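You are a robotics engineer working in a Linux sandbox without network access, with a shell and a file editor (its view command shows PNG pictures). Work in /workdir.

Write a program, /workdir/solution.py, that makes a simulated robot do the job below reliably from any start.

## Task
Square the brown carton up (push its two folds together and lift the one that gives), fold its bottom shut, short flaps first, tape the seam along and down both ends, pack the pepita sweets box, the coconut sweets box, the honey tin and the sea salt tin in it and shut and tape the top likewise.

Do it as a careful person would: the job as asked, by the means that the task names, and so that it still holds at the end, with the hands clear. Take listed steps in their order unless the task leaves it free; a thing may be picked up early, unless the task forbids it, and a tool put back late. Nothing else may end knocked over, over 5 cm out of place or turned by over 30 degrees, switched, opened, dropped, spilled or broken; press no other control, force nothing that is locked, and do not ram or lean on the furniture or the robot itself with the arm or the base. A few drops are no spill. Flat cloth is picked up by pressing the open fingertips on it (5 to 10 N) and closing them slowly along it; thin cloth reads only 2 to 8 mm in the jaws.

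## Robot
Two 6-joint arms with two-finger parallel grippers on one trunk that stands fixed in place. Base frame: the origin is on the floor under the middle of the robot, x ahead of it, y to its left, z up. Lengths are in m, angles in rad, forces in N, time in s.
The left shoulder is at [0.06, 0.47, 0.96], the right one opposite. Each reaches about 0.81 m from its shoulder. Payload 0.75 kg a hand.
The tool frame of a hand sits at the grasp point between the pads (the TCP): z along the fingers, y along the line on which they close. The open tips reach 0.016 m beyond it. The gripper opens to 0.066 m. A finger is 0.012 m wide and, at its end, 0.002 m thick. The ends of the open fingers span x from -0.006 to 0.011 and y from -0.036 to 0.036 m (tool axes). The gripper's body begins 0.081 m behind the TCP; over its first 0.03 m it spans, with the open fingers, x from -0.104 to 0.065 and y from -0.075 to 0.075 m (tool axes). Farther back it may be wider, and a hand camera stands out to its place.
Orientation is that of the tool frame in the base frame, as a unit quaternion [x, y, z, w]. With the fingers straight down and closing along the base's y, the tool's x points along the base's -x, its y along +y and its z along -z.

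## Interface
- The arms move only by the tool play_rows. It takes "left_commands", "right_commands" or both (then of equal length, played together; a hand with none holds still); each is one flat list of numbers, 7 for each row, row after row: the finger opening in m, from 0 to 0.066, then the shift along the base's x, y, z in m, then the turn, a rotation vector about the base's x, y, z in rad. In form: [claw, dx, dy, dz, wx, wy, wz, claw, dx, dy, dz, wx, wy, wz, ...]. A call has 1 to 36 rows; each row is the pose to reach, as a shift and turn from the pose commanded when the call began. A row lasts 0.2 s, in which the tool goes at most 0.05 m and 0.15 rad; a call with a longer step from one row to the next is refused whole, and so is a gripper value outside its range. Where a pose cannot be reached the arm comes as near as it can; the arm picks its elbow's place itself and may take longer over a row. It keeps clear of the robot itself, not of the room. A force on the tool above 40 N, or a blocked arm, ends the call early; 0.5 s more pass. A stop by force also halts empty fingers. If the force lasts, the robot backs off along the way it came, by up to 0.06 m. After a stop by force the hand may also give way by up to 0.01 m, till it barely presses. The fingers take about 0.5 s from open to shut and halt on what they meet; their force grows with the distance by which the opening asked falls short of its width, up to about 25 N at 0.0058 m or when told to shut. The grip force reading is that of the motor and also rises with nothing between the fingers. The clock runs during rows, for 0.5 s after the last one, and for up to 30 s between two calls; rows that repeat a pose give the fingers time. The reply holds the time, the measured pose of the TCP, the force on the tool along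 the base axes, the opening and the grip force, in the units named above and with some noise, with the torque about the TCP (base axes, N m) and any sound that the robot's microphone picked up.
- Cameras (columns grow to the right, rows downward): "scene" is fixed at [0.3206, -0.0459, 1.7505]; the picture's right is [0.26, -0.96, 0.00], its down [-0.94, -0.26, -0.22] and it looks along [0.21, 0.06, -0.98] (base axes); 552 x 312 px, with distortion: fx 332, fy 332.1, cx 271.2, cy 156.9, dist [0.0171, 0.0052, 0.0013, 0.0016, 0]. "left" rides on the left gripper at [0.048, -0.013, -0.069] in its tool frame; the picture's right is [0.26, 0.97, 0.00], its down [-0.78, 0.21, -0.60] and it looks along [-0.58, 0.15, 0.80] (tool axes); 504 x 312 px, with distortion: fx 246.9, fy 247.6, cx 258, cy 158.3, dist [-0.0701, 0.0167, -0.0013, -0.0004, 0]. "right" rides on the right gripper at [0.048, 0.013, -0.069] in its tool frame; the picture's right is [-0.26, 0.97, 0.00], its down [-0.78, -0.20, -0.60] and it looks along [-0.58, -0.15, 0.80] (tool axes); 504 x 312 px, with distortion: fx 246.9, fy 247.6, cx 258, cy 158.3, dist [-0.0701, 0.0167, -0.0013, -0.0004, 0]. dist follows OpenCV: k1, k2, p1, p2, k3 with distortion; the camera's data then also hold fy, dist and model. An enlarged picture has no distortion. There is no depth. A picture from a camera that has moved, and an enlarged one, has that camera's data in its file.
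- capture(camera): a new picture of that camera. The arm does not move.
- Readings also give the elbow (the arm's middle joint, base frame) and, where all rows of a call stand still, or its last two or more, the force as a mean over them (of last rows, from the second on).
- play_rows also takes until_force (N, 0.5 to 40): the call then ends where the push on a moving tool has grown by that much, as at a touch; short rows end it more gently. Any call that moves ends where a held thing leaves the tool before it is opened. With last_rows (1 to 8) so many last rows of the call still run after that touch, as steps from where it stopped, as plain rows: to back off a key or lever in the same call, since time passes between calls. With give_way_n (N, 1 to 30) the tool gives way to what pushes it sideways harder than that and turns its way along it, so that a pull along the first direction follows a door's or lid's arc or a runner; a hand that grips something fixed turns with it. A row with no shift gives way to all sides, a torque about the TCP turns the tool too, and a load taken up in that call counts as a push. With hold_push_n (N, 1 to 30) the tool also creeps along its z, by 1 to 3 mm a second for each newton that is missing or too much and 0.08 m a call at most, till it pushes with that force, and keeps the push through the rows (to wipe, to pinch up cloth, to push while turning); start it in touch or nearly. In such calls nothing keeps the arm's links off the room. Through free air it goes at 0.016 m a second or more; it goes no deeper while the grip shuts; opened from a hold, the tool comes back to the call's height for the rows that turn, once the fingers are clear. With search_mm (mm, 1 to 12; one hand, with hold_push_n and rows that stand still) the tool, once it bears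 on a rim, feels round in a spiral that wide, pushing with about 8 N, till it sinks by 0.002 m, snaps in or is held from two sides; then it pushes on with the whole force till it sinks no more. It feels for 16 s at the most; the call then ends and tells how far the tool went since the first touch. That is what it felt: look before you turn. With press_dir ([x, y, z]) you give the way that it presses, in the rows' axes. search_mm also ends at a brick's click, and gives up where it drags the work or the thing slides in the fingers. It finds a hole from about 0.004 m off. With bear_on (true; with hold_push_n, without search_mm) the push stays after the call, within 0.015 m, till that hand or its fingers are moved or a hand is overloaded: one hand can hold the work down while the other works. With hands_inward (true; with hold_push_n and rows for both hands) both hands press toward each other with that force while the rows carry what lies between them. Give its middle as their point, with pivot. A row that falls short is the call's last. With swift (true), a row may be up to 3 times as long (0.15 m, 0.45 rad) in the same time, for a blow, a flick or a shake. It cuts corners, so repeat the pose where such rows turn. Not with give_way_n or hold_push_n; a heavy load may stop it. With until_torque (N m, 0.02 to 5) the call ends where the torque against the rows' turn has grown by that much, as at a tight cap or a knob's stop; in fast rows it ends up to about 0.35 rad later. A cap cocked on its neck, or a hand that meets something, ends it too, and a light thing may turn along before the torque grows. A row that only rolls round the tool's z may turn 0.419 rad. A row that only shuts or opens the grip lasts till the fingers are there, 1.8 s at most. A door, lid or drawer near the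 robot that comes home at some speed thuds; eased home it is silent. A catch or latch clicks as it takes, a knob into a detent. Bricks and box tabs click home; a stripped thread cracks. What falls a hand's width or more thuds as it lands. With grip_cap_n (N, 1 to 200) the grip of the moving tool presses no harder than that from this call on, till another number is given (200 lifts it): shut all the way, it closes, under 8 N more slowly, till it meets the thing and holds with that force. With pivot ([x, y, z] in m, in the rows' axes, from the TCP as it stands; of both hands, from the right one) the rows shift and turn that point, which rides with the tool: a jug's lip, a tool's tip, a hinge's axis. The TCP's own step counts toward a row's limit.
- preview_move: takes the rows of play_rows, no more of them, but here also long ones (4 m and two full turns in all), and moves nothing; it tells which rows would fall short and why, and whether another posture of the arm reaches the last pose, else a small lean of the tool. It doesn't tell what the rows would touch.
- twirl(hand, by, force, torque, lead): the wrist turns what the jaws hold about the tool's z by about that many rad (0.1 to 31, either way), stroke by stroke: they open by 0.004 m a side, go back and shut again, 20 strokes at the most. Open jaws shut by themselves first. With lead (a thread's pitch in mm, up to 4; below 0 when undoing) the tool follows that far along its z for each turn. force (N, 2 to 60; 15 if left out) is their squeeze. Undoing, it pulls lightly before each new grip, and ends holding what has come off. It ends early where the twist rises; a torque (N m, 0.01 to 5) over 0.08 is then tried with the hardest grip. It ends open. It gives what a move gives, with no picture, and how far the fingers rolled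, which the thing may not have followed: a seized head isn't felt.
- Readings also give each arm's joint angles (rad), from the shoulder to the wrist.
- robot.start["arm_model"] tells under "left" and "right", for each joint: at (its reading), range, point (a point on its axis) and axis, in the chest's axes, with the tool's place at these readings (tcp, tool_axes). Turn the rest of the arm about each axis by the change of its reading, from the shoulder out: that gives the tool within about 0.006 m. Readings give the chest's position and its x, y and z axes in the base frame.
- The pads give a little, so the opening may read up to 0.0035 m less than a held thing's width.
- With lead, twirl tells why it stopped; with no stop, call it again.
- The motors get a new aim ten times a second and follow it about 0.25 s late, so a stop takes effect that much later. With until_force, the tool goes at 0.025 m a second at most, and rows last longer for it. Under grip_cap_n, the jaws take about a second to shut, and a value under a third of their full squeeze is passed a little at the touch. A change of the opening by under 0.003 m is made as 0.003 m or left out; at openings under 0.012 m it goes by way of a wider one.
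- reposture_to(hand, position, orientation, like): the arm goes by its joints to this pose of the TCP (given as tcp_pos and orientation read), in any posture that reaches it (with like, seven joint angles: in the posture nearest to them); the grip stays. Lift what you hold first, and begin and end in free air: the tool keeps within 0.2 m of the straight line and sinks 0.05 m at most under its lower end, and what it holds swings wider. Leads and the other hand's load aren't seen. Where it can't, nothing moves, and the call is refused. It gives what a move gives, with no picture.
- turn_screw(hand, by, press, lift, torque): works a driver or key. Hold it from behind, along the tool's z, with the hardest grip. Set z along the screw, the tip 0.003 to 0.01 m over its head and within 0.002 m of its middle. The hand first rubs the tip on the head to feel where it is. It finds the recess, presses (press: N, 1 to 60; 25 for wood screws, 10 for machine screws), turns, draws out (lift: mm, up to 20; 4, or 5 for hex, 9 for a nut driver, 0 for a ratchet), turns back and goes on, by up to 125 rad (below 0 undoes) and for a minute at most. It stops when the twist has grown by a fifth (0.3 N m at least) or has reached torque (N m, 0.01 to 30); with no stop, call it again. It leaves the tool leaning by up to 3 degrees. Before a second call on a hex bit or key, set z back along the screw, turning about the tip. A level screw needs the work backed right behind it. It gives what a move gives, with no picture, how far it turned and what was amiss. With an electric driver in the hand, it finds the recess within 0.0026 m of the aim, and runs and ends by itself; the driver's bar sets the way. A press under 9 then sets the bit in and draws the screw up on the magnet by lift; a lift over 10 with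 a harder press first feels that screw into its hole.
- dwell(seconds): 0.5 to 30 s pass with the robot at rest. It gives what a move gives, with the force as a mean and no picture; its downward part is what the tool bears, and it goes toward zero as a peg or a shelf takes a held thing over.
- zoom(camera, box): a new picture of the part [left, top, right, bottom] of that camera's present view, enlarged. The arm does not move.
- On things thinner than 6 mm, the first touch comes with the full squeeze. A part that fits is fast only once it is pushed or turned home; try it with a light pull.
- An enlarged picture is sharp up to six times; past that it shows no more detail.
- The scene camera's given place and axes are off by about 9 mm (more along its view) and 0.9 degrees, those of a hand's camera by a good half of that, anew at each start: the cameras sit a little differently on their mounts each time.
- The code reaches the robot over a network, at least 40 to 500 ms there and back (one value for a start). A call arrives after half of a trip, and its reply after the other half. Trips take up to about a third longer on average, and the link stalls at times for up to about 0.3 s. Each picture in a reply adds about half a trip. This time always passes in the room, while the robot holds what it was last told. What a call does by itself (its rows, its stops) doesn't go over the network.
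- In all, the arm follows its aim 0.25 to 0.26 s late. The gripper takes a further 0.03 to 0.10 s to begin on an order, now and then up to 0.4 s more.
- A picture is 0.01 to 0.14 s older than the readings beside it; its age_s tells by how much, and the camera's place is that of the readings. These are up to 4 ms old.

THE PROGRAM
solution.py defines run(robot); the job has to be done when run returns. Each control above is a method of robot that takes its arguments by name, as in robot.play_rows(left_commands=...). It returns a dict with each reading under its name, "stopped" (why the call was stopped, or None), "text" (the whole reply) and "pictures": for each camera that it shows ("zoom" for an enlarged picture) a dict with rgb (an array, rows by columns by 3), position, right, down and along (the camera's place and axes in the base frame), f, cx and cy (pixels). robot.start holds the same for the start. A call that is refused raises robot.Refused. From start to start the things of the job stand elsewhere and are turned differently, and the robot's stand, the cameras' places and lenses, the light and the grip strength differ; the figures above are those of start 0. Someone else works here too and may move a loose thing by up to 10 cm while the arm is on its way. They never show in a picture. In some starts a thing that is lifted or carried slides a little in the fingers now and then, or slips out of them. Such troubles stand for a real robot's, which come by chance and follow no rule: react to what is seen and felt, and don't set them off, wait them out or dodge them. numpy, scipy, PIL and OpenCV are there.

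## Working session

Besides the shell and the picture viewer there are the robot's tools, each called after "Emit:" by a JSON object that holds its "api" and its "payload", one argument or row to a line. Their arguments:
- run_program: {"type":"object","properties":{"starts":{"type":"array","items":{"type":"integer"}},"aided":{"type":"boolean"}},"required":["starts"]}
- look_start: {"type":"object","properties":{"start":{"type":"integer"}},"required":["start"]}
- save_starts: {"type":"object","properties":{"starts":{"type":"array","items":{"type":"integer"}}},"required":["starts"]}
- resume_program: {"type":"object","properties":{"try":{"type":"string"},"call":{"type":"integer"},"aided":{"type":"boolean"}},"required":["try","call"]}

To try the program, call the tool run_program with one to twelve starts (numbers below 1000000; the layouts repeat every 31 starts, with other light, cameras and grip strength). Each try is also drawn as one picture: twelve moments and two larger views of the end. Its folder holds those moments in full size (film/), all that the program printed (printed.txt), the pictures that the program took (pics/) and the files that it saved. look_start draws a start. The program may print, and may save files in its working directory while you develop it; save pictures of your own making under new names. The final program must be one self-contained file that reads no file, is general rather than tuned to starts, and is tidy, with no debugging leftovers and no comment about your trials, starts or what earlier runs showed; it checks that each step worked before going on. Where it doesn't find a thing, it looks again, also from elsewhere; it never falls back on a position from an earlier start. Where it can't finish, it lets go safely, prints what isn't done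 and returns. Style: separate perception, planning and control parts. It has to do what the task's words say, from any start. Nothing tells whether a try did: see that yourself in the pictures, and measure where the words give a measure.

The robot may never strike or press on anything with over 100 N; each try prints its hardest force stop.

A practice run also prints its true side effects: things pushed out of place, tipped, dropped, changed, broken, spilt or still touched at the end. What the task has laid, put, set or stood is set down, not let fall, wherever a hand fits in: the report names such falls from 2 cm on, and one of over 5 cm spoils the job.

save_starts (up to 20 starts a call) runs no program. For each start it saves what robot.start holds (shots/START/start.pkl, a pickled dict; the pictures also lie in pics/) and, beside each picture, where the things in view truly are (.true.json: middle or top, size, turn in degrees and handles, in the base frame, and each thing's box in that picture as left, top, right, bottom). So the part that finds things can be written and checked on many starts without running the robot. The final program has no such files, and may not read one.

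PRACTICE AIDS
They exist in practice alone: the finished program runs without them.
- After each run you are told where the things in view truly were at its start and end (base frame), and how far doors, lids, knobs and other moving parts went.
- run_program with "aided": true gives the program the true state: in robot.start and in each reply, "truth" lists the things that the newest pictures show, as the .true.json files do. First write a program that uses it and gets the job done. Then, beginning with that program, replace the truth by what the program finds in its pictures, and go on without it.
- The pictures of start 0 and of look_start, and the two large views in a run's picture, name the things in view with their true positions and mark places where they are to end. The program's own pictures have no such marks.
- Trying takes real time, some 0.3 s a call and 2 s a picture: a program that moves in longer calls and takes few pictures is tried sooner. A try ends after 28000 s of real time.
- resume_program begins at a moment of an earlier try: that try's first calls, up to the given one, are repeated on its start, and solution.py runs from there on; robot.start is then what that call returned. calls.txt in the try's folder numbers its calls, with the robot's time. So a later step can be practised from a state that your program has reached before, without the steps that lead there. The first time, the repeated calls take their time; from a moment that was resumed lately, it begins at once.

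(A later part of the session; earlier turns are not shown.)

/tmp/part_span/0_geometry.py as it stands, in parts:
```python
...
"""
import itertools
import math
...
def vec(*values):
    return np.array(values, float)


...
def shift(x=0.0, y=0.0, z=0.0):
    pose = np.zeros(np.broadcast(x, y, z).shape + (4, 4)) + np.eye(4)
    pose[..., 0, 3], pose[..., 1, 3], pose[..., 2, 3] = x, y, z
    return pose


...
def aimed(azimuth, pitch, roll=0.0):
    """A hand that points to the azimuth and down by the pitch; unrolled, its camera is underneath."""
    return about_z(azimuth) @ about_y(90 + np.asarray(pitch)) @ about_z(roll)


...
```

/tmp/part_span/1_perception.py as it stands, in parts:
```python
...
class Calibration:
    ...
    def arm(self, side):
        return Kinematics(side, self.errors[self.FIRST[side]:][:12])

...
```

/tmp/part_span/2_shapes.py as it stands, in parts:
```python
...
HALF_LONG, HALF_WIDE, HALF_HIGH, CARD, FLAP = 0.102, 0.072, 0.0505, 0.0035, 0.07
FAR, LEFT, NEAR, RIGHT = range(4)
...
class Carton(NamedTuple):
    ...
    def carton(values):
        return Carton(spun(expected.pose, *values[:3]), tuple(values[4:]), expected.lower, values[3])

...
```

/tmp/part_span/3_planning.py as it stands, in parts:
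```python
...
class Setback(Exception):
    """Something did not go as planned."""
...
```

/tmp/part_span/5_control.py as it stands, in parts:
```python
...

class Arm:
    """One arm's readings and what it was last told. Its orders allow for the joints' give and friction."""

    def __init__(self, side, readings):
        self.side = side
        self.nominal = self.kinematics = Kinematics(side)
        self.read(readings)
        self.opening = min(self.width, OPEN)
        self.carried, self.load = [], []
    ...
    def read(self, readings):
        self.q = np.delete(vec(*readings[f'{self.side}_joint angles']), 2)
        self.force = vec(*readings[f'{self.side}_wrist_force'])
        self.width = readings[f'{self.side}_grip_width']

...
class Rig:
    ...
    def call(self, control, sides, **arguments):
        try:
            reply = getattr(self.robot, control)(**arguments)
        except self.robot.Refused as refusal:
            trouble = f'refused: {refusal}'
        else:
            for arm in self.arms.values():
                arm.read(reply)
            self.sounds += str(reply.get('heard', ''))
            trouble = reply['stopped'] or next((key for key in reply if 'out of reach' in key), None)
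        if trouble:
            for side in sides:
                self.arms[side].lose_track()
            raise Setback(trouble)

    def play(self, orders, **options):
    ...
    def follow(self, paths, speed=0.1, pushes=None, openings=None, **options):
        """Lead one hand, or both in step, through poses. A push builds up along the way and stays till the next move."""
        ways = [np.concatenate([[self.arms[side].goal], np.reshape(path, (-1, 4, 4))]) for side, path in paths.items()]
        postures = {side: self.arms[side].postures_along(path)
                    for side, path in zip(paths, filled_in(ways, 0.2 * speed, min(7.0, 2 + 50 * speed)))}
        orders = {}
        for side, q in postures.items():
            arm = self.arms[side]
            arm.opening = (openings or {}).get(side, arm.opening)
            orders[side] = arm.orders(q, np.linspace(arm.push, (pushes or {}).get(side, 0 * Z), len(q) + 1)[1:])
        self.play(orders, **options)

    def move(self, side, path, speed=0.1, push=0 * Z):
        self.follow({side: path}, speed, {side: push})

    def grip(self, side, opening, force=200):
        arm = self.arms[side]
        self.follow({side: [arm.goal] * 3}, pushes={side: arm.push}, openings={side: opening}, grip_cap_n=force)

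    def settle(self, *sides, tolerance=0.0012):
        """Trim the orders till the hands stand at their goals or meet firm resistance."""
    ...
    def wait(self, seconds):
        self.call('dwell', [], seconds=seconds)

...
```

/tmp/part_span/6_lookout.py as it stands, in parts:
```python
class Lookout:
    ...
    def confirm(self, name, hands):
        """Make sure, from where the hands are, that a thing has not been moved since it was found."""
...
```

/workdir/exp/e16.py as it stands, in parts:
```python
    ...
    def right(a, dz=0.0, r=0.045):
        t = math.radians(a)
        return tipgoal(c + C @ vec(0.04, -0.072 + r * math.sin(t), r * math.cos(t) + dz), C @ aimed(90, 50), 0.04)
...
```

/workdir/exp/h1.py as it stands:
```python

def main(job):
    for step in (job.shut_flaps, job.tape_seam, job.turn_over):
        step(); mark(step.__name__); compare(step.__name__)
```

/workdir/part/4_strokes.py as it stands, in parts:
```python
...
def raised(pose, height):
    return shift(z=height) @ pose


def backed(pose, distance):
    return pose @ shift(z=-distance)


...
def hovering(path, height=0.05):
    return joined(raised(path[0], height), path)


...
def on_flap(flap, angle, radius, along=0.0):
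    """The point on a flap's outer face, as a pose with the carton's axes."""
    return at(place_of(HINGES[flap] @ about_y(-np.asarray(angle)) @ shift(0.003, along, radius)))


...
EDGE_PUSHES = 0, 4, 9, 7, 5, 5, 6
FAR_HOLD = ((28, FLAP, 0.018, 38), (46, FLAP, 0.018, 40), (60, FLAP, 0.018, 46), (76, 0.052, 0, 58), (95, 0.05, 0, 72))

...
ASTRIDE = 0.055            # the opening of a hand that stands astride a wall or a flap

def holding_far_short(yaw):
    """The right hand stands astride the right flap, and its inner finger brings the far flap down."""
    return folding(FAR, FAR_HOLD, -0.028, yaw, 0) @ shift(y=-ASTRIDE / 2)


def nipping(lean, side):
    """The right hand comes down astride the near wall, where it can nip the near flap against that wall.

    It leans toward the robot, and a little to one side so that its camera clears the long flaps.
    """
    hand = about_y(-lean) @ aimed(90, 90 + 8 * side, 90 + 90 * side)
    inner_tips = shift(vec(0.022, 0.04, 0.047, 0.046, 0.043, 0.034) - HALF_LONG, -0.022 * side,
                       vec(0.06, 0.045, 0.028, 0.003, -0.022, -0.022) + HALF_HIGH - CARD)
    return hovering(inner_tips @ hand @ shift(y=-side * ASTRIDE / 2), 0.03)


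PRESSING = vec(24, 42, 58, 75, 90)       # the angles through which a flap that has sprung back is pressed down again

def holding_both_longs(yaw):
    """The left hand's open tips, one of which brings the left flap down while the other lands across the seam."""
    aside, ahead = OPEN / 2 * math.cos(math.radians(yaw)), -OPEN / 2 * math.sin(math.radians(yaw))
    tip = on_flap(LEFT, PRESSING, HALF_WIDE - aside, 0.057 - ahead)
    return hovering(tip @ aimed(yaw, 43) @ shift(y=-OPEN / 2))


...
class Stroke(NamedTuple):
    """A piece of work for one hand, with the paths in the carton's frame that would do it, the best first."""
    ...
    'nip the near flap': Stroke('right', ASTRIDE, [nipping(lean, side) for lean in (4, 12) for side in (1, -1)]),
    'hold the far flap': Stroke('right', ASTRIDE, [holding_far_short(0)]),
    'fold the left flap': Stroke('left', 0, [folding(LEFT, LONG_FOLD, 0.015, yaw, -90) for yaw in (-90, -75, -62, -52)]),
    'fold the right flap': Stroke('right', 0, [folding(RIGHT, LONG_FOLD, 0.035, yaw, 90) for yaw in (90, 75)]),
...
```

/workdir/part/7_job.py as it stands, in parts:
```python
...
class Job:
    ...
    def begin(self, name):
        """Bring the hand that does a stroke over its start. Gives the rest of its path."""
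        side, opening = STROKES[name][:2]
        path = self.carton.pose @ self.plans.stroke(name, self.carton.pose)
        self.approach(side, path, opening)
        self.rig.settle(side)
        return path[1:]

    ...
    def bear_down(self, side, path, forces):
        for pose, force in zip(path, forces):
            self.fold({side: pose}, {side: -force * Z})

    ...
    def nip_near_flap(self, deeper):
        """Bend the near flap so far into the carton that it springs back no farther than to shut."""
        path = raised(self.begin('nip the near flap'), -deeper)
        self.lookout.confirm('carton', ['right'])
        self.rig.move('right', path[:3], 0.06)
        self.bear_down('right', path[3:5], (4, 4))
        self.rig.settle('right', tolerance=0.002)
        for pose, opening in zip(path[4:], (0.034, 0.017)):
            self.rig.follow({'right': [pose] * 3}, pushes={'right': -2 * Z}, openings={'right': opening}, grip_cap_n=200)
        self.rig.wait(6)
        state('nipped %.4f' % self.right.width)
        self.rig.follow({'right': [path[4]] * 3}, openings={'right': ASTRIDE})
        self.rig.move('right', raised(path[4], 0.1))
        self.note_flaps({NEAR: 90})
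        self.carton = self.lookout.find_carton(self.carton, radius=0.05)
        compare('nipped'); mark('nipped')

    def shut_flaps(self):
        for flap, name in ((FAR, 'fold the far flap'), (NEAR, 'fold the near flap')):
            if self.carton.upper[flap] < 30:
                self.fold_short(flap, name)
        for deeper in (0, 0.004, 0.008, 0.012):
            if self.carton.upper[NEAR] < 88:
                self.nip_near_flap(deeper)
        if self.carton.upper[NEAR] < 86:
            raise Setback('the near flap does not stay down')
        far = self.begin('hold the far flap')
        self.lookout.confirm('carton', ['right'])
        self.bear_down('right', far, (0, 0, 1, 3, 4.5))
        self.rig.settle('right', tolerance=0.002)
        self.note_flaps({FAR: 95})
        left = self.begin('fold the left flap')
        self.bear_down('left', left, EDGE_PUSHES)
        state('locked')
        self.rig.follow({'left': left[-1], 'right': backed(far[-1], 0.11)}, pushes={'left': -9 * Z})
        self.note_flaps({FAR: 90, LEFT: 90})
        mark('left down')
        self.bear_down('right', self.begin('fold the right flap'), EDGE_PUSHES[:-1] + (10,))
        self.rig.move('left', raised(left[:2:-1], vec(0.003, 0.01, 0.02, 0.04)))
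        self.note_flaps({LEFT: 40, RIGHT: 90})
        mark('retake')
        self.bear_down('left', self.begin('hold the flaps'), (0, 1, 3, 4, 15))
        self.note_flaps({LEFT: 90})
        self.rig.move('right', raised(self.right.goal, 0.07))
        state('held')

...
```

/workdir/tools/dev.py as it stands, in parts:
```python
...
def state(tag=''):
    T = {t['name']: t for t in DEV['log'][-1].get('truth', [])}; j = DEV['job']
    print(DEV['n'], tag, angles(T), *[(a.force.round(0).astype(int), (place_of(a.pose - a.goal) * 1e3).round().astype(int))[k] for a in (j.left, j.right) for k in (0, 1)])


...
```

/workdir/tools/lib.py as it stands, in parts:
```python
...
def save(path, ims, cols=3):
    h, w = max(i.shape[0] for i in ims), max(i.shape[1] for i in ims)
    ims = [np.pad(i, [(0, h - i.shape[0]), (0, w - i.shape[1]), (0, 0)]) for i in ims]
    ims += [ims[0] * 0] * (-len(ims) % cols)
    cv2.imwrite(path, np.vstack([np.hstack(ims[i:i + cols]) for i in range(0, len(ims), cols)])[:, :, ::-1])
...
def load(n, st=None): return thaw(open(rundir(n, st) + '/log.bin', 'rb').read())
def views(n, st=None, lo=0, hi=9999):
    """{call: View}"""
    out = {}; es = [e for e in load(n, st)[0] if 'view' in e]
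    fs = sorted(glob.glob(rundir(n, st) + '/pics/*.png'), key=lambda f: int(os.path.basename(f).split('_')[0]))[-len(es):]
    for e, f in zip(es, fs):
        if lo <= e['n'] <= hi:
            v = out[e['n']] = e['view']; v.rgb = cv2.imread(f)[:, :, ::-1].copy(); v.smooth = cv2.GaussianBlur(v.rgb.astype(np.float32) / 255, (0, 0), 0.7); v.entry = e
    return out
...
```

Emit:
{"api": "run_program", "payload": {
  "starts": [3,18,5],
  "aided": true
}}

```text
start 3: the program ran to its end; ended at 382 s after 268 calls; force stops 0; side effects: pc carton left is still touched; pc carton left bottom is still touched; pc carton front bottom is still touched; picture: runs/057_start3/film.png
truly, at the start (base frame, m): brown carton middle [0.478, -0.071, 0.732], turned -83.0 degrees; pepita sweets box middle [0.519, 0.236, 0.753], turned 77.0 degrees; brown carton inside top [0.434, -0.077, 0.803], turned -83.0 degrees; coconut sweets box middle [0.63, 0.325, 0.758], turned 85.0 degrees; honey tin middle [0.614, 0.221, 0.759], turned 81.0 degrees; sea salt tin middle [0.535, 0.339, 0.759], turned 81.0 degrees; brown carton front bottom flap middle [0.392, -0.082, 0.732], turned to 0.0 degrees (shut 90.0, open 0.0); brown carton back bottom flap middle [0.409, -0.221, 0.741], turned to 0.0 degrees (shut 90.0, open 0.0); brown carton left bottom flap middle [0.392, -0.052, 0.738], turned to 0.0 degrees (shut 90.0, open 0.0); brown carton back wall middle [0.495, -0.21, 0.741], turned to 178.0 degrees (shut 90.0, open 0.0); brown carton left wall middle [0.474, -0.041, 0.738], turned to 2.0 degrees (shut 90.0, open 0.0); brown carton left top flap middle [0.556, -0.031, 0.738], turned to 0.0 degrees (shut 90.0, open 0.0); brown carton front top flap middle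 [0.564, -0.061, 0.732], turned to 0.0 degrees (shut 90.0, open 0.0); brown carton back top flap middle [0.581, -0.2, 0.741], turned to 0.0 degrees (shut 90.0, open 0.0); parts board middle [0.574, 0.278, 0.734], turned 81.0 degrees; red tape gun middle [0.572, -0.459, 0.759], turned 6.0 degrees
truly, at the end (base frame, m): brown carton middle [0.403, -0.022, 0.858], turned 172.0 degrees; pepita sweets box middle [0.519, 0.236, 0.753], turned 77.0 degrees; brown carton inside top [0.396, -0.094, 0.902], turned 172.0 degrees; coconut sweets box middle [0.63, 0.325, 0.758], turned 85.0 degrees; honey tin middle [0.614, 0.221, 0.759], turned 81.0 degrees; sea salt tin middle [0.535, 0.339, 0.759], turned 81.0 degrees; brown carton front bottom flap middle [0.409, -0.025, 0.944], turned to 1.3 degrees (shut 90.0, open 0.0); brown carton left bottom flap middle [0.471, -0.104, 0.924], turned to 43.9 degrees (shut 90.0, open 0.0); brown carton left wall middle [0.49, -0.108, 0.85], turned to 87.2 degrees (shut 90.0, open 0.0); brown carton back bottom flap middle [0.383, -0.165, 0.944], turned to -0.1 degrees (shut 90.0, open 0.0); brown carton back wall middle [0.376, -0.164, 0.858], turned to 92.8 degrees (shut 90.0, open 0.0); brown carton right bottom flap middle [0.327, -0.086, 0.907], turned to 94.7 degrees (shut 90.0, open 0.0); brown carton left top flap middle [0.484, -0.106, 0.768], turned to -0.0 degrees (shut 90.0, open 0.0); brown carton back top flap middle [0.37, -0.157, 0.772], turned to 9.4 degrees (shut 90.0, open 0.0); brown carton right wall middle [0.289, -0.079, 0.866], turned to 87.2 degrees (shut 90.0, open 0.0); brown carton front top flap middle [0.397, -0.016, 0.772], turned to -7.6 degrees (shut 90.0, open 0.0)
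truly, parts that move: brown carton front bottom flap turns from 90 (shut) to 0 (open) degrees: 0 at the start, -2 to 1.3 on the way, 1.3 at the end; brown carton back bottom flap turns from 90 (shut) to 0 (open) degrees: 0 at the start, -0.1 to 0 on the way, -0.1 at the end; brown carton left bottom flap turns from 90 (shut) to 0 (open) degrees: 0 at the start, -0.2 to 88.6 on the way, 43.9 at the end; brown carton back wall turns from 90 (shut) to 0 (open) degrees: 178 at the start, 45 to 178 on the way, 92.8 at the end; brown carton left wall turns from 90 (shut) to 0 (open) degrees: 2 at the start, 2 to 135 on the way, 87.2 at the end; brown carton left top flap turns from 90 (shut) to 0 (open) degrees: 0 at the start, 0 to 0 on the way, -0 at the end; brown carton front top flap turns from 90 (shut) to 0 (open) degrees: 0 at the start, -7.6 to 3.2 on the way, -7.6 at the end; brown carton back top flap turns from 90 (shut) to 0 (open) degrees: 0 at the start, -1.4 to 9.4 on the way, 9.4 at the end
83 t126 look_around car [-8 -4  0] tap [-10  -5   0] pep [-5 -4  0] coc [-6 -5  0] hon [-6 -5  0] sea [-5 -4  0] table 0.727 0.315
99 t156 make_room car [-8 -4  0] tap [-10  -4  -1] pep [-5 -4  0] coc [-6 -5  0] hon [-6 -5  0] sea [-5 -4  0] table 0.727 0.315
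seat [2.2, -0.2] seat [0.0, -0.6] 124 30 0.3385 0.0098 LW=30 [ 1  6 -3] [-3  0 -1] [ 4 -7  0] [-2  0 -1]
142 t217 square_up carton [ 0.472 -0.084  0.801] yaw 96.7 sk 7 fl [ 0 -1  2 -1] | true [ 0.479 -0.071  0.732] -83.0 LW=82
152 up KTF=-1 FTF=2 LW=82 RBF=1 [ 1  0 -1] [-1  0  5] [1 0 2] [3 1 5]
161 t248 stand_up carton [ 0.442 -0.1    0.847] yaw -5.6 sk 7 fl [-1 -1  2  1] | true [ 0.464 -0.026  0.851] 175.0 KTF=-1 FTF=2 LW=82 RBF=1
185 t277 creased carton [ 0.434 -0.101  0.847] yaw -6.3 sk 3 fl [44 -3  2  1] | true [ 0.452 -0.027  0.851] 174.0 FBF=-2 LBF=44 LW=87 RBF=1
207 t302 creased carton [ 0.434 -0.096  0.847] yaw -6.6 sk 3 fl [44 -3 47  1] | true [ 0.452 -0.021  0.851] 174.0 FBF=-2 FTF=2 LBF=44 LW=87 RBF=46
219 nipped 0.0173 KTF=1 FBF=-2 LBF=44 LW=88 RBF=154 [ 1 -1 -1] [-1  2  0] [1 2 0] [ 1 -3 -2]
228 t331 nipped carton [ 0.433 -0.094  0.847] yaw -4.6 sk 2 fl [44 -1 88  1] | true [ 0.448 -0.019  0.851] 176.0 KTF=1 FBF=-2 LBF=44 LW=88 RBF=92
241 nipped 0.0159 FBF=-1 LBF=44 LW=88 RBF=158 [-2  0 -1] [ 1 -1  0] [ 2  1 -1] [ 1  0 -1]
250 t360 nipped carton [ 0.429 -0.091  0.847] yaw -2.6 sk 2 fl [44 -2 92  1] | true [ 0.442 -0.015  0.851] 178.0 FBF=-1 LBF=44 LW=88 RBF=95
268 SETBACK a flap has jammed shut_flaps:1747>bear_down:1698>fold:1694

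calls 268 t 381.6

start 18: the program ran to its end; ended at 412 s after 260 calls; force stops 0; side effects: pc carton left is still touched; pc carton left bottom is still touched; pc carton back bottom is still touched; pc carton front bottom is still touched; picture: runs/057_start18/film.png
truly, at the start (base frame, m): brown carton middle [0.355, -0.24, 0.732], turned -83.0 degrees; pepita sweets box middle [0.383, 0.02, 0.753], turned 141.0 degrees; brown carton inside top [0.311, -0.246, 0.803], turned -83.0 degrees; coconut sweets box middle [0.352, 0.158, 0.758], turned 149.0 degrees; honey tin middle [0.438, 0.098, 0.759], turned 145.0 degrees; sea salt tin middle [0.297, 0.08, 0.759], turned 145.0 degrees; parts board middle [0.369, 0.087, 0.734], turned 145.0 degrees; brown carton left wall middle [0.351, -0.21, 0.738], turned to 2.0 degrees (shut 90.0, open 0.0); brown carton left bottom flap middle [0.269, -0.221, 0.738], turned to 0.0 degrees (shut 90.0, open 0.0); brown carton left top flap middle [0.433, -0.2, 0.738], turned to 0.0 degrees (shut 90.0, open 0.0); brown carton front bottom flap middle [0.269, -0.251, 0.732], turned to 0.0 degrees (shut 90.0, open 0.0); brown carton front top flap middle [0.44, -0.229, 0.732], turned to 0.0 degrees (shut 90.0, open 0.0); brown carton back wall middle [0.373, -0.379, 0.741], turned to 178.0 degrees (shut 90.0, open 0.0); brown carton back bottom flap middle [0.287, -0.39, 0.741], turned to 0.0 degrees (shut 90.0, open 0.0); brown carton back top flap middle [0.458, -0.368, 0.741], turned to 0.0 degrees (shut 90.0, open 0.0); carton leaflet middle [0.708, -0.204, 0.863], turned -82.0 degrees
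truly, at the end (base frame, m): brown carton middle [0.381, -0.084, 0.858], turned 172.0 degrees; pepita sweets box middle [0.383, 0.02, 0.753], turned 141.0 degrees; brown carton inside top [0.373, -0.156, 0.902], turned 172.0 degrees; coconut sweets box middle [0.352, 0.158, 0.758], turned 149.0 degrees; honey tin middle [0.438, 0.098, 0.759], turned 145.0 degrees; sea salt tin middle [0.297, 0.08, 0.759], turned 145.0 degrees; brown carton front bottom flap middle [0.387, -0.087, 0.944], turned to 1.3 degrees (shut 90.0, open 0.0); brown carton left bottom flap middle [0.448, -0.166, 0.924], turned to 44.6 degrees (shut 90.0, open 0.0); brown carton left wall middle [0.467, -0.17, 0.85], turned to 87.2 degrees (shut 90.0, open 0.0); brown carton back bottom flap middle [0.359, -0.227, 0.943], turned to -0.4 degrees (shut 90.0, open 0.0); brown carton back wall middle [0.353, -0.225, 0.857], turned to 92.8 degrees (shut 90.0, open 0.0); brown carton right bottom flap middle [0.304, -0.147, 0.907], turned to 93.1 degrees (shut 90.0, open 0.0); brown carton left top flap middle [0.461, -0.168, 0.768], turned to 0.0 degrees (shut 90.0, open 0.0); brown carton back top flap middle [0.348, -0.216, 0.772], turned to 11.6 degrees (shut 90.0, open 0.0); brown carton right wall middle [0.266, -0.14, 0.865], turned to 87.2 degrees (shut 90.0, open 0.0); brown carton front top flap middle [0.375, -0.078, 0.772], turned to -7.6 degrees (shut 90.0, open 0.0)
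truly, parts that move: brown carton left wall turns from 90 (shut) to 0 (open) degrees: 2 at the start, 2 to 135 on the way, 87.2 at the end; brown carton left bottom flap turns from 90 (shut) to 0 (open) degrees: 0 at the start, 0 to 90.1 on the way, 44.6 at the end; brown carton left top flap turns from 90 (shut) to 0 (open) degrees: 0 at the start, 0 to 0 on the way, 0 at the end; brown carton front bottom flap turns from 90 (shut) to 0 (open) degrees: 0 at the start, -1.5 to 1.3 on the way, 1.3 at the end; brown carton front top flap turns from 90 (shut) to 0 (open) degrees: 0 at the start, -7.6 to 3.5 on the way, -7.6 at the end; brown carton back wall turns from 90 (shut) to 0 (open) degrees: 178 at the start, 45 to 178 on the way, 92.8 at the end; brown carton back bottom flap turns from 90 (shut) to 0 (open) degrees: 0 at the start, -0.7 to 0 on the way, -0.4 at the end; brown carton back top flap turns from 90 (shut) to 0 (open) degrees: 0 at the start, -0.7 to 11.6 on the way, 11.6 at the end
83 t131 look_around car [ 9 -1  1] tap [9 0 0] pep [6 0 0] coc [4 0 1] hon [5 1 0] sea [ 5 -1  0] table 0.730 0.185
97 t161 make_room car [ 9 -1  1] tap [ 9 -3  0] pep [6 0 0] coc [4 0 1] hon [5 1 0] sea [ 5 -1  0] table 0.730 0.185
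seat [1.8, 0.6] seat [-0.1, -0.3] 122 30 0.3431 0.0120 LW=31 [1 4 0] [1 0 0] [ 2 -7  1] [ 3 -2  2]
140 t233 square_up carton [ 0.427 -0.204  0.804] yaw 106.2 sk -2 fl [ 0 -3  0  2] | true [ 0.42  -0.207  0.732] -74.0 LBF=1 LW=92 LTA=42 STA=77 TTA=117
151 up FTF=1 LBF=1 LW=84 [ 1 -1  0] [2 2 7] [ 1  1 -1] [0 1 1]
160 t272 stand_up carton [ 0.443 -0.145  0.851] yaw -3.5 sk 6 fl [ 2  0 -1  0] | true [ 0.448 -0.075  0.851] 176.0 FTF=1 LBF=1 LW=84 LTA=42 STA=77 TTA=117
182 t300 creased carton [ 0.431 -0.149  0.851] yaw -4.4 sk 3 fl [46  0  0  0] | true [ 0.434 -0.078  0.851] 175.0 KTF=1 FBF=-2 LBF=45 LW=87 LTA=42 STA=77 TTA=117
205 t329 creased carton [ 0.43  -0.146  0.851] yaw -7.3 sk 3 fl [45  0 44  0] | true [ 0.437 -0.076  0.851] 172.0 LBF=44 LW=86 LTA=42 RBF=43 STA=77 TTA=117
216 nipped 0.0177 KTF=1 LBF=44 LW=88 RBF=152 [1 0 0] [-1  1  2] [ 2  1 -1] [-1 -1 -2]
225 t362 nipped carton [ 0.425 -0.145  0.851] yaw -5.4 sk 2 fl [45  0 88 -1] | true [ 0.428 -0.075  0.851] 175.0 KTF=1 LBF=44 LW=88 LTA=42 RBF=91 STA=77 TTA=117
235 nipped 0.0180 KTF=1 LBF=44 LW=88 RBF=154 [-1  0  0] [ 0 -1  0] [ 1  2 -1] [ 0 -1 -1]
244 t389 nipped carton [ 0.422 -0.143  0.851] yaw -3.9 sk 2 fl [45  1 90 -1] | true [ 0.423 -0.073  0.851] 176.0 KTF=1 LBF=44 LW=88 LTA=42 RBF=93 STA=77 TTA=117
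260 SETBACK a flap has jammed shut_flaps:1747>bear_down:1698>fold:1694

calls 260 t 412.0

start 5: the program ran to its end; ended at 328 s after 212 calls; force stops 0; side effects: pc carton right is still touched; pc carton right bottom is still touched; picture: runs/057_start5/film.png
truly, at the start (base frame, m): brown carton middle [0.459, -0.212, 0.732], turned -96.0 degrees; pepita sweets box middle [0.574, 0.115, 0.753], turned -171.0 degrees; brown carton inside top [0.414, -0.206, 0.803], turned -96.0 degrees; coconut sweets box middle [0.449, 0.184, 0.758], turned -163.0 degrees; honey tin middle [0.551, 0.208, 0.759], turned -167.0 degrees; sea salt tin middle [0.471, 0.09, 0.759], turned -167.0 degrees; brown carton left wall middle [0.462, -0.182, 0.738], turned to 2.0 degrees (shut 90.0, open 0.0); brown carton left bottom flap middle [0.38, -0.172, 0.738], turned to 0.0 degrees (shut 90.0, open 0.0); brown carton front bottom flap middle [0.373, -0.202, 0.732], turned to 0.0 degrees (shut 90.0, open 0.0); brown carton left top flap middle [0.544, -0.191, 0.738], turned to 0.0 degrees (shut 90.0, open 0.0); brown carton front top flap middle [0.544, -0.221, 0.732], turned to 0.0 degrees (shut 90.0, open 0.0); brown carton back wall middle [0.443, -0.351, 0.741], turned to 178.0 degrees (shut 90.0, open 0.0); brown carton back bottom flap middle [0.357, -0.341, 0.741], turned to 0.0 degrees (shut 90.0, open 0.0); brown carton back top flap middle [0.529, -0.36, 0.741], turned to 0.0 degrees (shut 90.0, open 0.0); parts board middle [0.514, 0.15, 0.734], turned -167.0 degrees; red tape gun middle [0.492, -0.574, 0.759], turned -2.0 degrees
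truly, at the end (base frame, m): brown carton middle [0.44, -0.023, 0.851], turned 173.0 degrees; pepita sweets box middle [0.574, 0.115, 0.753], turned -171.0 degrees; brown carton inside top [0.431, -0.094, 0.896], turned 173.0 degrees; coconut sweets box middle [0.449, 0.184, 0.758], turned -163.0 degrees; honey tin middle [0.551, 0.208, 0.759], turned -167.0 degrees; sea salt tin middle [0.471, 0.09, 0.759], turned -167.0 degrees; brown carton right bottom flap middle [0.353, -0.085, 0.874], turned to 133.0 degrees (shut 90.0, open 0.0); brown carton right wall middle [0.328, -0.081, 0.851], turned to 87.9 degrees (shut 90.0, open 0.0); brown carton back wall middle [0.418, -0.164, 0.851], turned to 92.1 degrees (shut 90.0, open 0.0); brown carton back bottom flap middle [0.418, -0.164, 0.938], turned to 0.0 degrees (shut 90.0, open 0.0); brown carton right top flap middle [0.328, -0.081, 0.769], turned to -0.0 degrees (shut 90.0, open 0.0); brown carton front bottom flap middle [0.44, -0.022, 0.938], turned to -0.7 degrees (shut 90.0, open 0.0); brown carton back top flap middle [0.418, -0.164, 0.765], turned to 0.4 degrees (shut 90.0, open 0.0); brown carton left bottom flap middle [0.505, -0.102, 0.923], turned to 45.3 degrees (shut 90.0, open 0.0); brown carton front top flap middle [0.44, -0.023, 0.765], turned to 1.1 degrees (shut 90.0, open 0.0); brown carton left wall middle [0.53, -0.106, 0.851], turned to 87.9 degrees (shut 90.0, open 0.0)
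truly, parts that move: brown carton left wall turns from 90 (shut) to 0 (open) degrees: 2 at the start, 2 to 135 on the way, 87.9 at the end; brown carton left bottom flap turns from 90 (shut) to 0 (open) degrees: 0 at the start, -0.2 to 91.7 on the way, 45.3 at the end; brown carton front bottom flap turns from 90 (shut) to 0 (open) degrees: 0 at the start, -0.7 to 0.1 on the way, -0.7 at the end; brown carton left top flap turns from 90 (shut) to 0 (open) degrees: 0 at the start, 0 to 0 on the way, 0 at the end; brown carton front top flap turns from 90 (shut) to 0 (open) degrees: 0 at the start, -0.9 to 1.7 on the way, 1.1 at the end; brown carton back wall turns from 90 (shut) to 0 (open) degrees: 178 at the start, 45 to 178 on the way, 92.1 at the end; brown carton back bottom flap turns from 90 (shut) to 0 (open) degrees: 0 at the start, 0 to 0 on the way, 0 at the end; brown carton back top flap turns from 90 (shut) to 0 (open) degrees: 0 at the start, -1.1 to 2.5 on the way, 0.4 at the end
83 t129 look_around car [-1 -2  0] tap [-2 -1  0] pep [ 0 -2  0] coc [ 1 -2  0] hon [ 0 -2  0] sea [ 0 -1  0] table 0.729 0.325
96 t158 make_room car [-1 -2  0] tap [-4 -3  0] pep [ 0 -2  0] coc [ 1 -2  0] hon [ 0 -2  0] sea [ 0 -1  0] table 0.729 0.325
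seat [0.4, -0.5] 120 30 0.3424 0.0098 LW=30 [ 0  7 -2] [2 0 1] [ 1 -8  1] [ 0 -4  0]
138 t225 square_up carton [ 0.458 -0.222  0.803] yaw 84.4 sk 6 fl [ 1 -5  0  2] | true [ 0.459 -0.213  0.732] -95.0 LW=84
148 up KTF=-1 FTF=1 LW=85 [ 1  0 -1] [-3  0 -1] [ 0  0 -1] [-1  0  2]
157 t257 stand_up carton [ 0.44  -0.096  0.85 ] yaw -6.8 sk 4 fl [-1  0  0 -1] | true [ 0.454 -0.025  0.851] 174.0 FTF=1 LW=85
179 t287 creased carton [ 0.433 -0.099  0.85 ] yaw -7.2 sk 2 fl [45 -1  1  1] | true [ 0.443 -0.028  0.851] 173.0 KTF=1 LBF=46 LW=88
203 t314 creased carton [ 0.428 -0.095  0.85 ] yaw -7.3 sk 2 fl [46 -1 48  1] | true [ 0.439 -0.024  0.851] 173.0 FTF=2 LBF=45 LW=88 RBF=47
212 SETBACK stopped in row 3 (right hand): the held thing left the tool; the commanded pose is now the measured one shut_flaps:1738>nip_near_flap:1723

calls 212 t 327.5
```

```bash
cd /workdir; tools/trace.py 57/3 256 268;  tools/trace.py 57/3 165 177
```

```text
256 [0 0 0 0] LB47 LW88 RB95 L f[-2 0 0] e[-2 -2 0] R f[1 3 1] e[1 0 -1]
257 [-12 2 0 -1] LB55 LW87 RB95 R f[-2 -2 1] e[0 1 1]
258 [-45 4 0 -5] LB47 LW87 RB95 R f[-1 -2 0] e[-1 -1 0]
259 [-53 6 2 -6] LB44 LW87 RB95 R f[-2 -3 6] e[1 0 4]
260 [-53 7 1 -6] LB44 LW87 RB95
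261 [-51 8 2 -6] FT3 LB44 LW87 RB95 R f[1 0 14] e[4 1 3]
262 [-51 8 2 -6] LB44 LW87 RB95 L f[-1 1 1] e[-2 2 -1]
263 [-51 8 2 -6] LB44 LW87 RB95 L f[-2 1 -1] e[1 0 1]
264 [-52 8 2 -6] LB44 LW87 RB95 L f[-1 1 0] e[0 -1 -1]
265 [-52 8 2 -6] LB44 LW87 RB95
266 [-52 8 2 -6] LB44 LW87 RB95 L f[0 0 1] e[-1 -1 3]
267 [-52 8 2 -6] LB44 LW87 RB95 L f[-3 1 8] e[-2 -2 8]
268 [-46 -6 7 -6] KT9 FT-8 LB44 LW87 RB95 L f[-5 10 16] e[13 10 18] R f[2 -6 14] e[10 -13 3]
165 [0 0 0 0] LW82 L f[1 -1 0] e[-1 -1 2] R f[-2 -2 0] e[-1 2 0]
166 [0 0 0 0] LW82 R f[1 0 1] e[2 0 1]
167 [0 0 0 0] LW82 R f[1 1 0] e[0 -2 -6]
169 [0 0 0 0] LW82 R f[1 0 1] e[1 -2 2]
170 [0 0 1 0] LW82 R f[-1 -2 5] e[0 -3 2]
171 [-2 -2 0 0] LB25 LW83 R f[2 2 7] e[2 -3 4]
172 [-3 -2 0 0] LB39 LW84 R f[2 3 5] e[1 -1 4]
173 [-7 -2 0 0] LB53 LW85 R f[0 -1 2] e[2 -2 6]
174 [-10 -2 0 -1] LB68 LW86 R f[0 -3 4] e[3 -2 4]
175 [-11 -1 0 -1] LB89 LW87 R f[-2 -1 3] e[-1 0 2]
176 [-13 -1 0 -1] LB44 LW87 R f[0 0 -1] e[2 -1 -1]
177 [-13 -1 0 -1] LB44 LW87 L f[-1 1 0] e[-2 2 -1]
```

```bash
cd /workdir; ls runs/057_start3/film | tail -4; ls runs/057_start3/pics | sort -n | tail -4; python3 - <<'E'
exec(open('/workdir/tools/lib.py').read())
V=views(57,3,255)
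im=cv2.imread('runs/057_start3/film.png')[600:,:,::-1]
save('/tmp/a.png',[cv2.resize(v.rgb,(640,400)) for v in V.values()]+[im[:,:640],im[:,640:]],2)
E
```

```text
08_230s.png
09_270s.png
10_341s.png
11_382s.png
288_right.json
288_right.png
289_zoom.json
289_zoom.png
```

View /tmp/a.png

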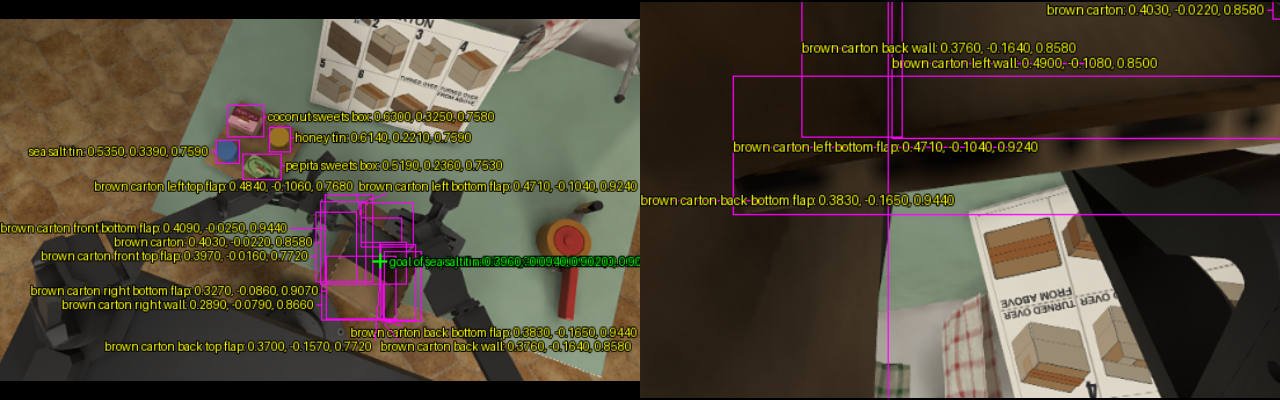

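```bash
cd /workdir; python3 - <<'E'
p='part/4_strokes.py'; s=open(p).read()
a=s.index('FAR_HOLD = '); b=s.index('\n',a)+1
s=s[:a]+s[b:]
a=s.index('def holding_far_short'); b=s.index('def nipping')
s=s[:a]+s[b:]
s=s.replace("""vec(0.022, 0.04, 0.047, 0.046, 0.043, 0.034) - HALF_LONG""","vec(0.022, 0.04, 0.047, 0.046, 0.039) - HALF_LONG").replace("vec(0.06, 0.045, 0.028, 0.003, -0.022, -0.022)","vec(0.06, 0.045, 0.028, 0.003, -0.022)")
s=s.replace('''def holding_both_longs''','''def backing(yaw):
    """The left hand's closed tips stand at the near wall, so that the carton cannot slide toward the robot."""
    return shift(-HALF_LONG - vec(0.025, 0.003), -0.022, 0.03) @ aimed(yaw, 28, -90)


def holding_far_short(pitch):
    """The right hand stands astride the right flap, and its inner finger brings the far flap down."""
    tip = on_flap(FAR, PRESSING + 4, 0.052, -0.028)
    return hovering(tip @ aimed(0, pitch - (90 - PRESSING) / 5) @ shift(y=-ASTRIDE / 2), 0.035)


def holding_both_longs''')
s=s.replace("""    'hold the far flap': Stroke('right', ASTRIDE, [holding_far_short(0)]),
""","""    'back the carton': Stroke('left', 0, [backing(yaw) for yaw in (-20, -35, -45)]),
    'hold the far flap': Stroke('right', ASTRIDE, [holding_far_short(pitch) for pitch in (78, 72)]),
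""")
open(p,'w').write(s)
p='part/7_job.py'; s=open(p).read()
a=s.index("        for pose, opening in zip(path[4:], (0.034"); b=s.index("        self.rig.move('right', raised(path[4], 0.1))")
s=s[:a]+'''        self.rig.move('right', path[4], push=-2 * Z)
        self.rig.grip('right', 0.017)
        self.rig.wait(6)
        state('nipped %.4f' % self.right.width)
        self.rig.grip('right', ASTRIDE)
'''+s[b:]
s=s.replace("if self.carton.upper[NEAR] < 88:","if self.carton.upper[NEAR] < 85:").replace("if self.carton.upper[NEAR] < 86:","if self.carton.upper[NEAR] < 84:")
s=s.replace("""        far = self.begin('hold the far flap')
        self.lookout.confirm('carton', ['right'])
        self.bear_down('right', far, (0, 0, 1, 3, 4.5))
        self.rig.settle('right', tolerance=0.002)
""","""        back, far = self.begin('back the carton'), self.begin('hold the far flap')
        self.lookout.confirm('carton', ['right'])
        self.rig.move('left', back, 0.05)
        self.bear_down('right', far, (0, 0, 1, 3, 4.5))
        self.rig.settle('right', tolerance=0.002)
        self.rig.move('left', backed(back[-1], 0.03))
""")
open(p,'w').write(s)
E
tools/mk; (for g in "2 3 18 0 1" "9 13 17 19 5"; do tools/dry $g 2>&1 | grep -o '^-- [0-9]*\|SETBACK.*\|calls.*\|.*Error.*' | cut -c1-160 | tr '\n' ' ' & done; wait); tools/mk exp/h1.py 57/5:203 57/3:228 54:208
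```

```text
-- 2 calls 326 t 608 -- 3 calls 314 t 576 -- 18 calls 318 t 597 -- 0 calls 318 t 594 -- 1 calls 318 t 593 -- 9 calls 330 t 610 -- 13 calls 319 t 613 -- 17 calls 330 t 616 -- 19 calls 330 t 619 -- 5 calls 318 t 597 
```

Emit:
{"api": "resume_program", "payload": {
  "try": "057_start5",
  "call": 203,
  "aided": true
}}

```text
start 5: the program ran to its end; ended at 329 s after 13 calls; force stops 0; side effects: pc carton right is still touched; pc carton right bottom is still touched; picture: runs/058_start5/film.png
truly, at the start (base frame, m): brown carton middle [0.459, -0.212, 0.732], turned -96.0 degrees; pepita sweets box middle [0.574, 0.115, 0.753], turned -171.0 degrees; brown carton inside top [0.414, -0.206, 0.803], turned -96.0 degrees; coconut sweets box middle [0.449, 0.184, 0.758], turned -163.0 degrees; honey tin middle [0.551, 0.208, 0.759], turned -167.0 degrees; sea salt tin middle [0.471, 0.09, 0.759], turned -167.0 degrees; brown carton left wall middle [0.462, -0.182, 0.738], turned to 2.0 degrees (shut 90.0, open 0.0); brown carton left bottom flap middle [0.38, -0.172, 0.738], turned to 0.0 degrees (shut 90.0, open 0.0); brown carton front bottom flap middle [0.373, -0.202, 0.732], turned to 0.0 degrees (shut 90.0, open 0.0); brown carton left top flap middle [0.544, -0.191, 0.738], turned to 0.0 degrees (shut 90.0, open 0.0); brown carton front top flap middle [0.544, -0.221, 0.732], turned to 0.0 degrees (shut 90.0, open 0.0); brown carton back wall middle [0.443, -0.351, 0.741], turned to 178.0 degrees (shut 90.0, open 0.0); brown carton back bottom flap middle [0.357, -0.341, 0.741], turned to 0.0 degrees (shut 90.0, open 0.0); brown carton back top flap middle [0.529, -0.36, 0.741], turned to 0.0 degrees (shut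 90.0, open 0.0); parts board middle [0.514, 0.15, 0.734], turned -167.0 degrees; red tape gun middle [0.492, -0.574, 0.759], turned -2.0 degrees
truly, at the end (base frame, m): brown carton middle [0.443, -0.017, 0.852], turned 175.0 degrees; pepita sweets box middle [0.574, 0.115, 0.753], turned -171.0 degrees; brown carton inside top [0.437, -0.088, 0.896], turned 175.0 degrees; coconut sweets box middle [0.449, 0.184, 0.758], turned -163.0 degrees; honey tin middle [0.551, 0.208, 0.759], turned -167.0 degrees; sea salt tin middle [0.471, 0.09, 0.759], turned -167.0 degrees; brown carton right bottom flap middle [0.348, -0.081, 0.867], turned to 153.9 degrees (shut 90.0, open 0.0); brown carton right wall middle [0.332, -0.079, 0.852], turned to 87.5 degrees (shut 90.0, open 0.0); brown carton back wall middle [0.424, -0.159, 0.852], turned to 92.5 degrees (shut 90.0, open 0.0); brown carton back bottom flap middle [0.424, -0.159, 0.938], turned to 0.0 degrees (shut 90.0, open 0.0); brown carton right top flap middle [0.332, -0.078, 0.77], turned to -0.0 degrees (shut 90.0, open 0.0); brown carton front bottom flap middle [0.443, -0.016, 0.938], turned to -0.7 degrees (shut 90.0, open 0.0); brown carton back top flap middle [0.424, -0.159, 0.766], turned to 0.1 degrees (shut 90.0, open 0.0); brown carton left bottom flap middle [0.51, -0.094, 0.923], turned to 45.3 degrees (shut 90.0, open 0.0); brown carton front top flap middle [0.442, -0.017, 0.766], turned to 1.4 degrees (shut 90.0, open 0.0); brown carton left wall middle [0.535, -0.097, 0.851], turned to 87.5 degrees (shut 90.0, open 0.0)
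truly, parts that move: brown carton left wall turns from 90 (shut) to 0 (open) degrees: 2 at the start, 2 to 135 on the way, 87.5 at the end; brown carton left bottom flap turns from 90 (shut) to 0 (open) degrees: 0 at the start, -0.2 to 91.7 on the way, 45.3 at the end; brown carton front bottom flap turns from 90 (shut) to 0 (open) degrees: 0 at the start, -0.7 to 0.1 on the way, -0.7 at the end; brown carton left top flap turns from 90 (shut) to 0 (open) degrees: 0 at the start, 0 to 0 on the way, 0 at the end; brown carton front top flap turns from 90 (shut) to 0 (open) degrees: 0 at the start, -0.9 to 1.7 on the way, 1.4 at the end; brown carton back wall turns from 90 (shut) to 0 (open) degrees: 178 at the start, 45 to 178 on the way, 92.5 at the end; brown carton back bottom flap turns from 90 (shut) to 0 (open) degrees: 0 at the start, 0 to 0 on the way, 0 at the end; brown carton back top flap turns from 90 (shut) to 0 (open) degrees: 0 at the start, -1.1 to 2.5 on the way, 0.1 at the end
216 SETBACK stopped in row 3 (right hand): the held thing left the tool; the commanded pose is now the measured one shut_flaps:1744>nip_near_flap:1729>grip

calls 216 t 329.4
```

```bash
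cd /workdir; python3 - <<'E'
exec(open('/workdir/tools/lib.py').read())
for e in load(58)[0][-6:]:
    print(e['n'],e['name'],e['t'],e['right_grip_width'],e['right_grip_force'],e.get('stopped'),e['right_tcp_pos'],[k for k in e if k not in load(58)[0][1]])
E
```

```text
211 play_rows 324.6 0.0552 0.2 None [0.3414, -0.1058, 0.9145] []
212 play_rows 325.8 0.0551 0.5 None [0.3343, -0.1057, 0.8895] []
213 play_rows 326.7 0.0552 0.3 None [0.33, -0.1061, 0.8861] []
214 play_rows 327.6 0.055 0.3 None [0.331, -0.1043, 0.8871] []
215 play_rows 328.4 0.055 0.9 None [0.332, -0.1029, 0.8884] []
216 play_rows 329.4 0.0163 4.7 stopped in row 3 (right hand): the held thing left the tool; the commanded pose is now the measured one [0.332, -0.1008, 0.8888] ['left_mean force', 'right_mean force', 'stopped in row 3 (right hand)', 'tags']
```

```bash
cd /workdir; python3 - <<'E'
p='part/5_control.py'; s=open(p).read()
s=s.replace("""        arm = self.arms[side]
        self.follow({side: [arm.goal] * 3}, pushes={side: arm.push}, openings={side: opening}, grip_cap_n=force)
""","""        \"\"\"Open or close a hand where it stands. The robot takes what gives way in the jaws for lost, so go on then.\"\"\"
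        goal, push = self.arms[side].goal, self.arms[side].push
        for _ in range(3):
            with contextlib.suppress(Slip):
                self.follow({side: [goal] * 3}, pushes={side: push}, openings={side: opening}, grip_cap_n=force)
                return
""")
s=s.replace("            raise Setback(trouble)\n","            raise (Slip if 'left the tool' in trouble else Setback)(trouble)\n")
s=s.replace("class Arm:",'''class Slip(Setback):
    """What a hand held has left it."""


class Arm:''')
open(p,'w').write(s)
p='part/0_geometry.py'; s=open(p).read()
s=s.replace("import itertools","import contextlib\nimport itertools"); open(p,'w').write(s)
E
tools/mk exp/h1.py 57/5:203 57/3:228 54:208
```

```text
(no output)
```

Emit:
{"api": "resume_program", "payload": {
  "try": "057_start5",
  "call": 203,
  "aided": true
}}

```text
start 5: the program ran to its end; ended at 380 s after 51 calls; force stops 0; side effects: pc carton left bottom is still touched; pc carton front bottom is still touched; picture: runs/059_start5/film.png
truly, at the start (base frame, m): brown carton middle [0.459, -0.212, 0.732], turned -96.0 degrees; pepita sweets box middle [0.574, 0.115, 0.753], turned -171.0 degrees; brown carton inside top [0.414, -0.206, 0.803], turned -96.0 degrees; coconut sweets box middle [0.449, 0.184, 0.758], turned -163.0 degrees; honey tin middle [0.551, 0.208, 0.759], turned -167.0 degrees; sea salt tin middle [0.471, 0.09, 0.759], turned -167.0 degrees; brown carton left wall middle [0.462, -0.182, 0.738], turned to 2.0 degrees (shut 90.0, open 0.0); brown carton left bottom flap middle [0.38, -0.172, 0.738], turned to 0.0 degrees (shut 90.0, open 0.0); brown carton front bottom flap middle [0.373, -0.202, 0.732], turned to 0.0 degrees (shut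 90.0, open 0.0); brown carton left top flap middle [0.544, -0.191, 0.738], turned to 0.0 degrees (shut 90.0, open 0.0); brown carton front top flap middle [0.544, -0.221, 0.732], turned to 0.0 degrees (shut 90.0, open 0.0); brown carton back wall middle [0.443, -0.351, 0.741], turned to 178.0 degrees (shut 90.0, open 0.0); brown carton back bottom flap middle [0.357, -0.341, 0.741], turned to 0.0 degrees (shut 90.0, open 0.0); brown carton back top flap middle [0.529, -0.36, 0.741], turned to 0.0 degrees (shut 90.0, open 0.0); parts board middle [0.514, 0.15, 0.734], turned -167.0 degrees; red tape gun middle [0.492, -0.574, 0.759], turned -2.0 degrees
truly, at the end (base frame, m): brown carton middle [0.44, -0.018, 0.851], turned 175.0 degrees; pepita sweets box middle [0.574, 0.115, 0.753], turned -171.0 degrees; brown carton inside top [0.434, -0.089, 0.896], turned 175.0 degrees; coconut sweets box middle [0.449, 0.184, 0.758], turned -163.0 degrees; honey tin middle [0.551, 0.208, 0.759], turned -167.0 degrees; sea salt tin middle [0.471, 0.09, 0.759], turned -167.0 degrees; brown carton front bottom flap middle [0.439, -0.037, 0.932], turned to 32.6 degrees (shut 90.0, open 0.0); brown carton left bottom flap middle [0.497, -0.093, 0.894], turned to 96.3 degrees (shut 90.0, open 0.0); brown carton back bottom flap middle [0.421, -0.16, 0.938], turned to 0.0 degrees (shut 90.0, open 0.0); brown carton back wall middle [0.421, -0.16, 0.852], turned to 92.8 degrees (shut 90.0, open 0.0); brown carton right bottom flap middle [0.365, -0.084, 0.897], turned to 92.4 degrees (shut 90.0, open 0.0); brown carton left wall middle [0.532, -0.098, 0.851], turned to 87.2 degrees (shut 90.0, open 0.0); brown carton right wall middle [0.329, -0.08, 0.851], turned to 87.2 degrees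 (shut 90.0, open 0.0); brown carton back top flap middle [0.421, -0.16, 0.765], turned to -0.6 degrees (shut 90.0, open 0.0); brown carton left top flap middle [0.532, -0.098, 0.769], turned to 0.0 degrees (shut 90.0, open 0.0); brown carton front top flap middle [0.44, -0.019, 0.765], turned to 2.4 degrees (shut 90.0, open 0.0)
truly, parts that move: brown carton left wall turns from 90 (shut) to 0 (open) degrees: 2 at the start, 2 to 88.2 on the way, 87.2 at the end; brown carton left bottom flap turns from 90 (shut) to 0 (open) degrees: 0 at the start, 0 to 96.3 on the way, 96.3 at the end; brown carton front bottom flap turns from 90 (shut) to 0 (open) degrees: 0 at the start, -0.7 to 33.4 on the way, 32.6 at the end; brown carton left top flap turns from 90 (shut) to 0 (open) degrees: 0 at the start, 0 to 0 on the way, 0 at the end; brown carton front top flap turns from 90 (shut) to 0 (open) degrees: 0 at the start, -0.2 to 2.4 on the way, 2.4 at the end; brown carton back wall turns from 90 (shut) to 0 (open) degrees: 178 at the start, 91.8 to 178 on the way, 92.8 at the end; brown carton back bottom flap turns from 90 (shut) to 0 (open) degrees: 0 at the start, 0 to 0 on the way, 0 at the end; brown carton back top flap turns from 90 (shut) to 0 (open) degrees: 0 at the start, -0.6 to 1.7 on the way, -0.6 at the end
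215 SETBACK stopped in row 2 (right hand): the held thing left the tool; the commanded pose is now the measured one shut_flaps:1753>nip_near_flap:1738>grip
217 nipped 0.0163 LBF=45 LW=88 RBF=154 [ 0  0 -1] [-1  1  0] [0 1 0] [1 1 1]
227 t345 nipped carton [ 0.43 -0.09  0.85] yaw -5.1 sk 2 fl [45 -2 91  0] | true [ 0.439 -0.018  0.851] 175.0 LBF=45 LW=88 RBF=92
254 SETBACK a flap has jammed shut_flaps:1764>bear_down:1713>fold:1709

calls 254 t 380.1
```

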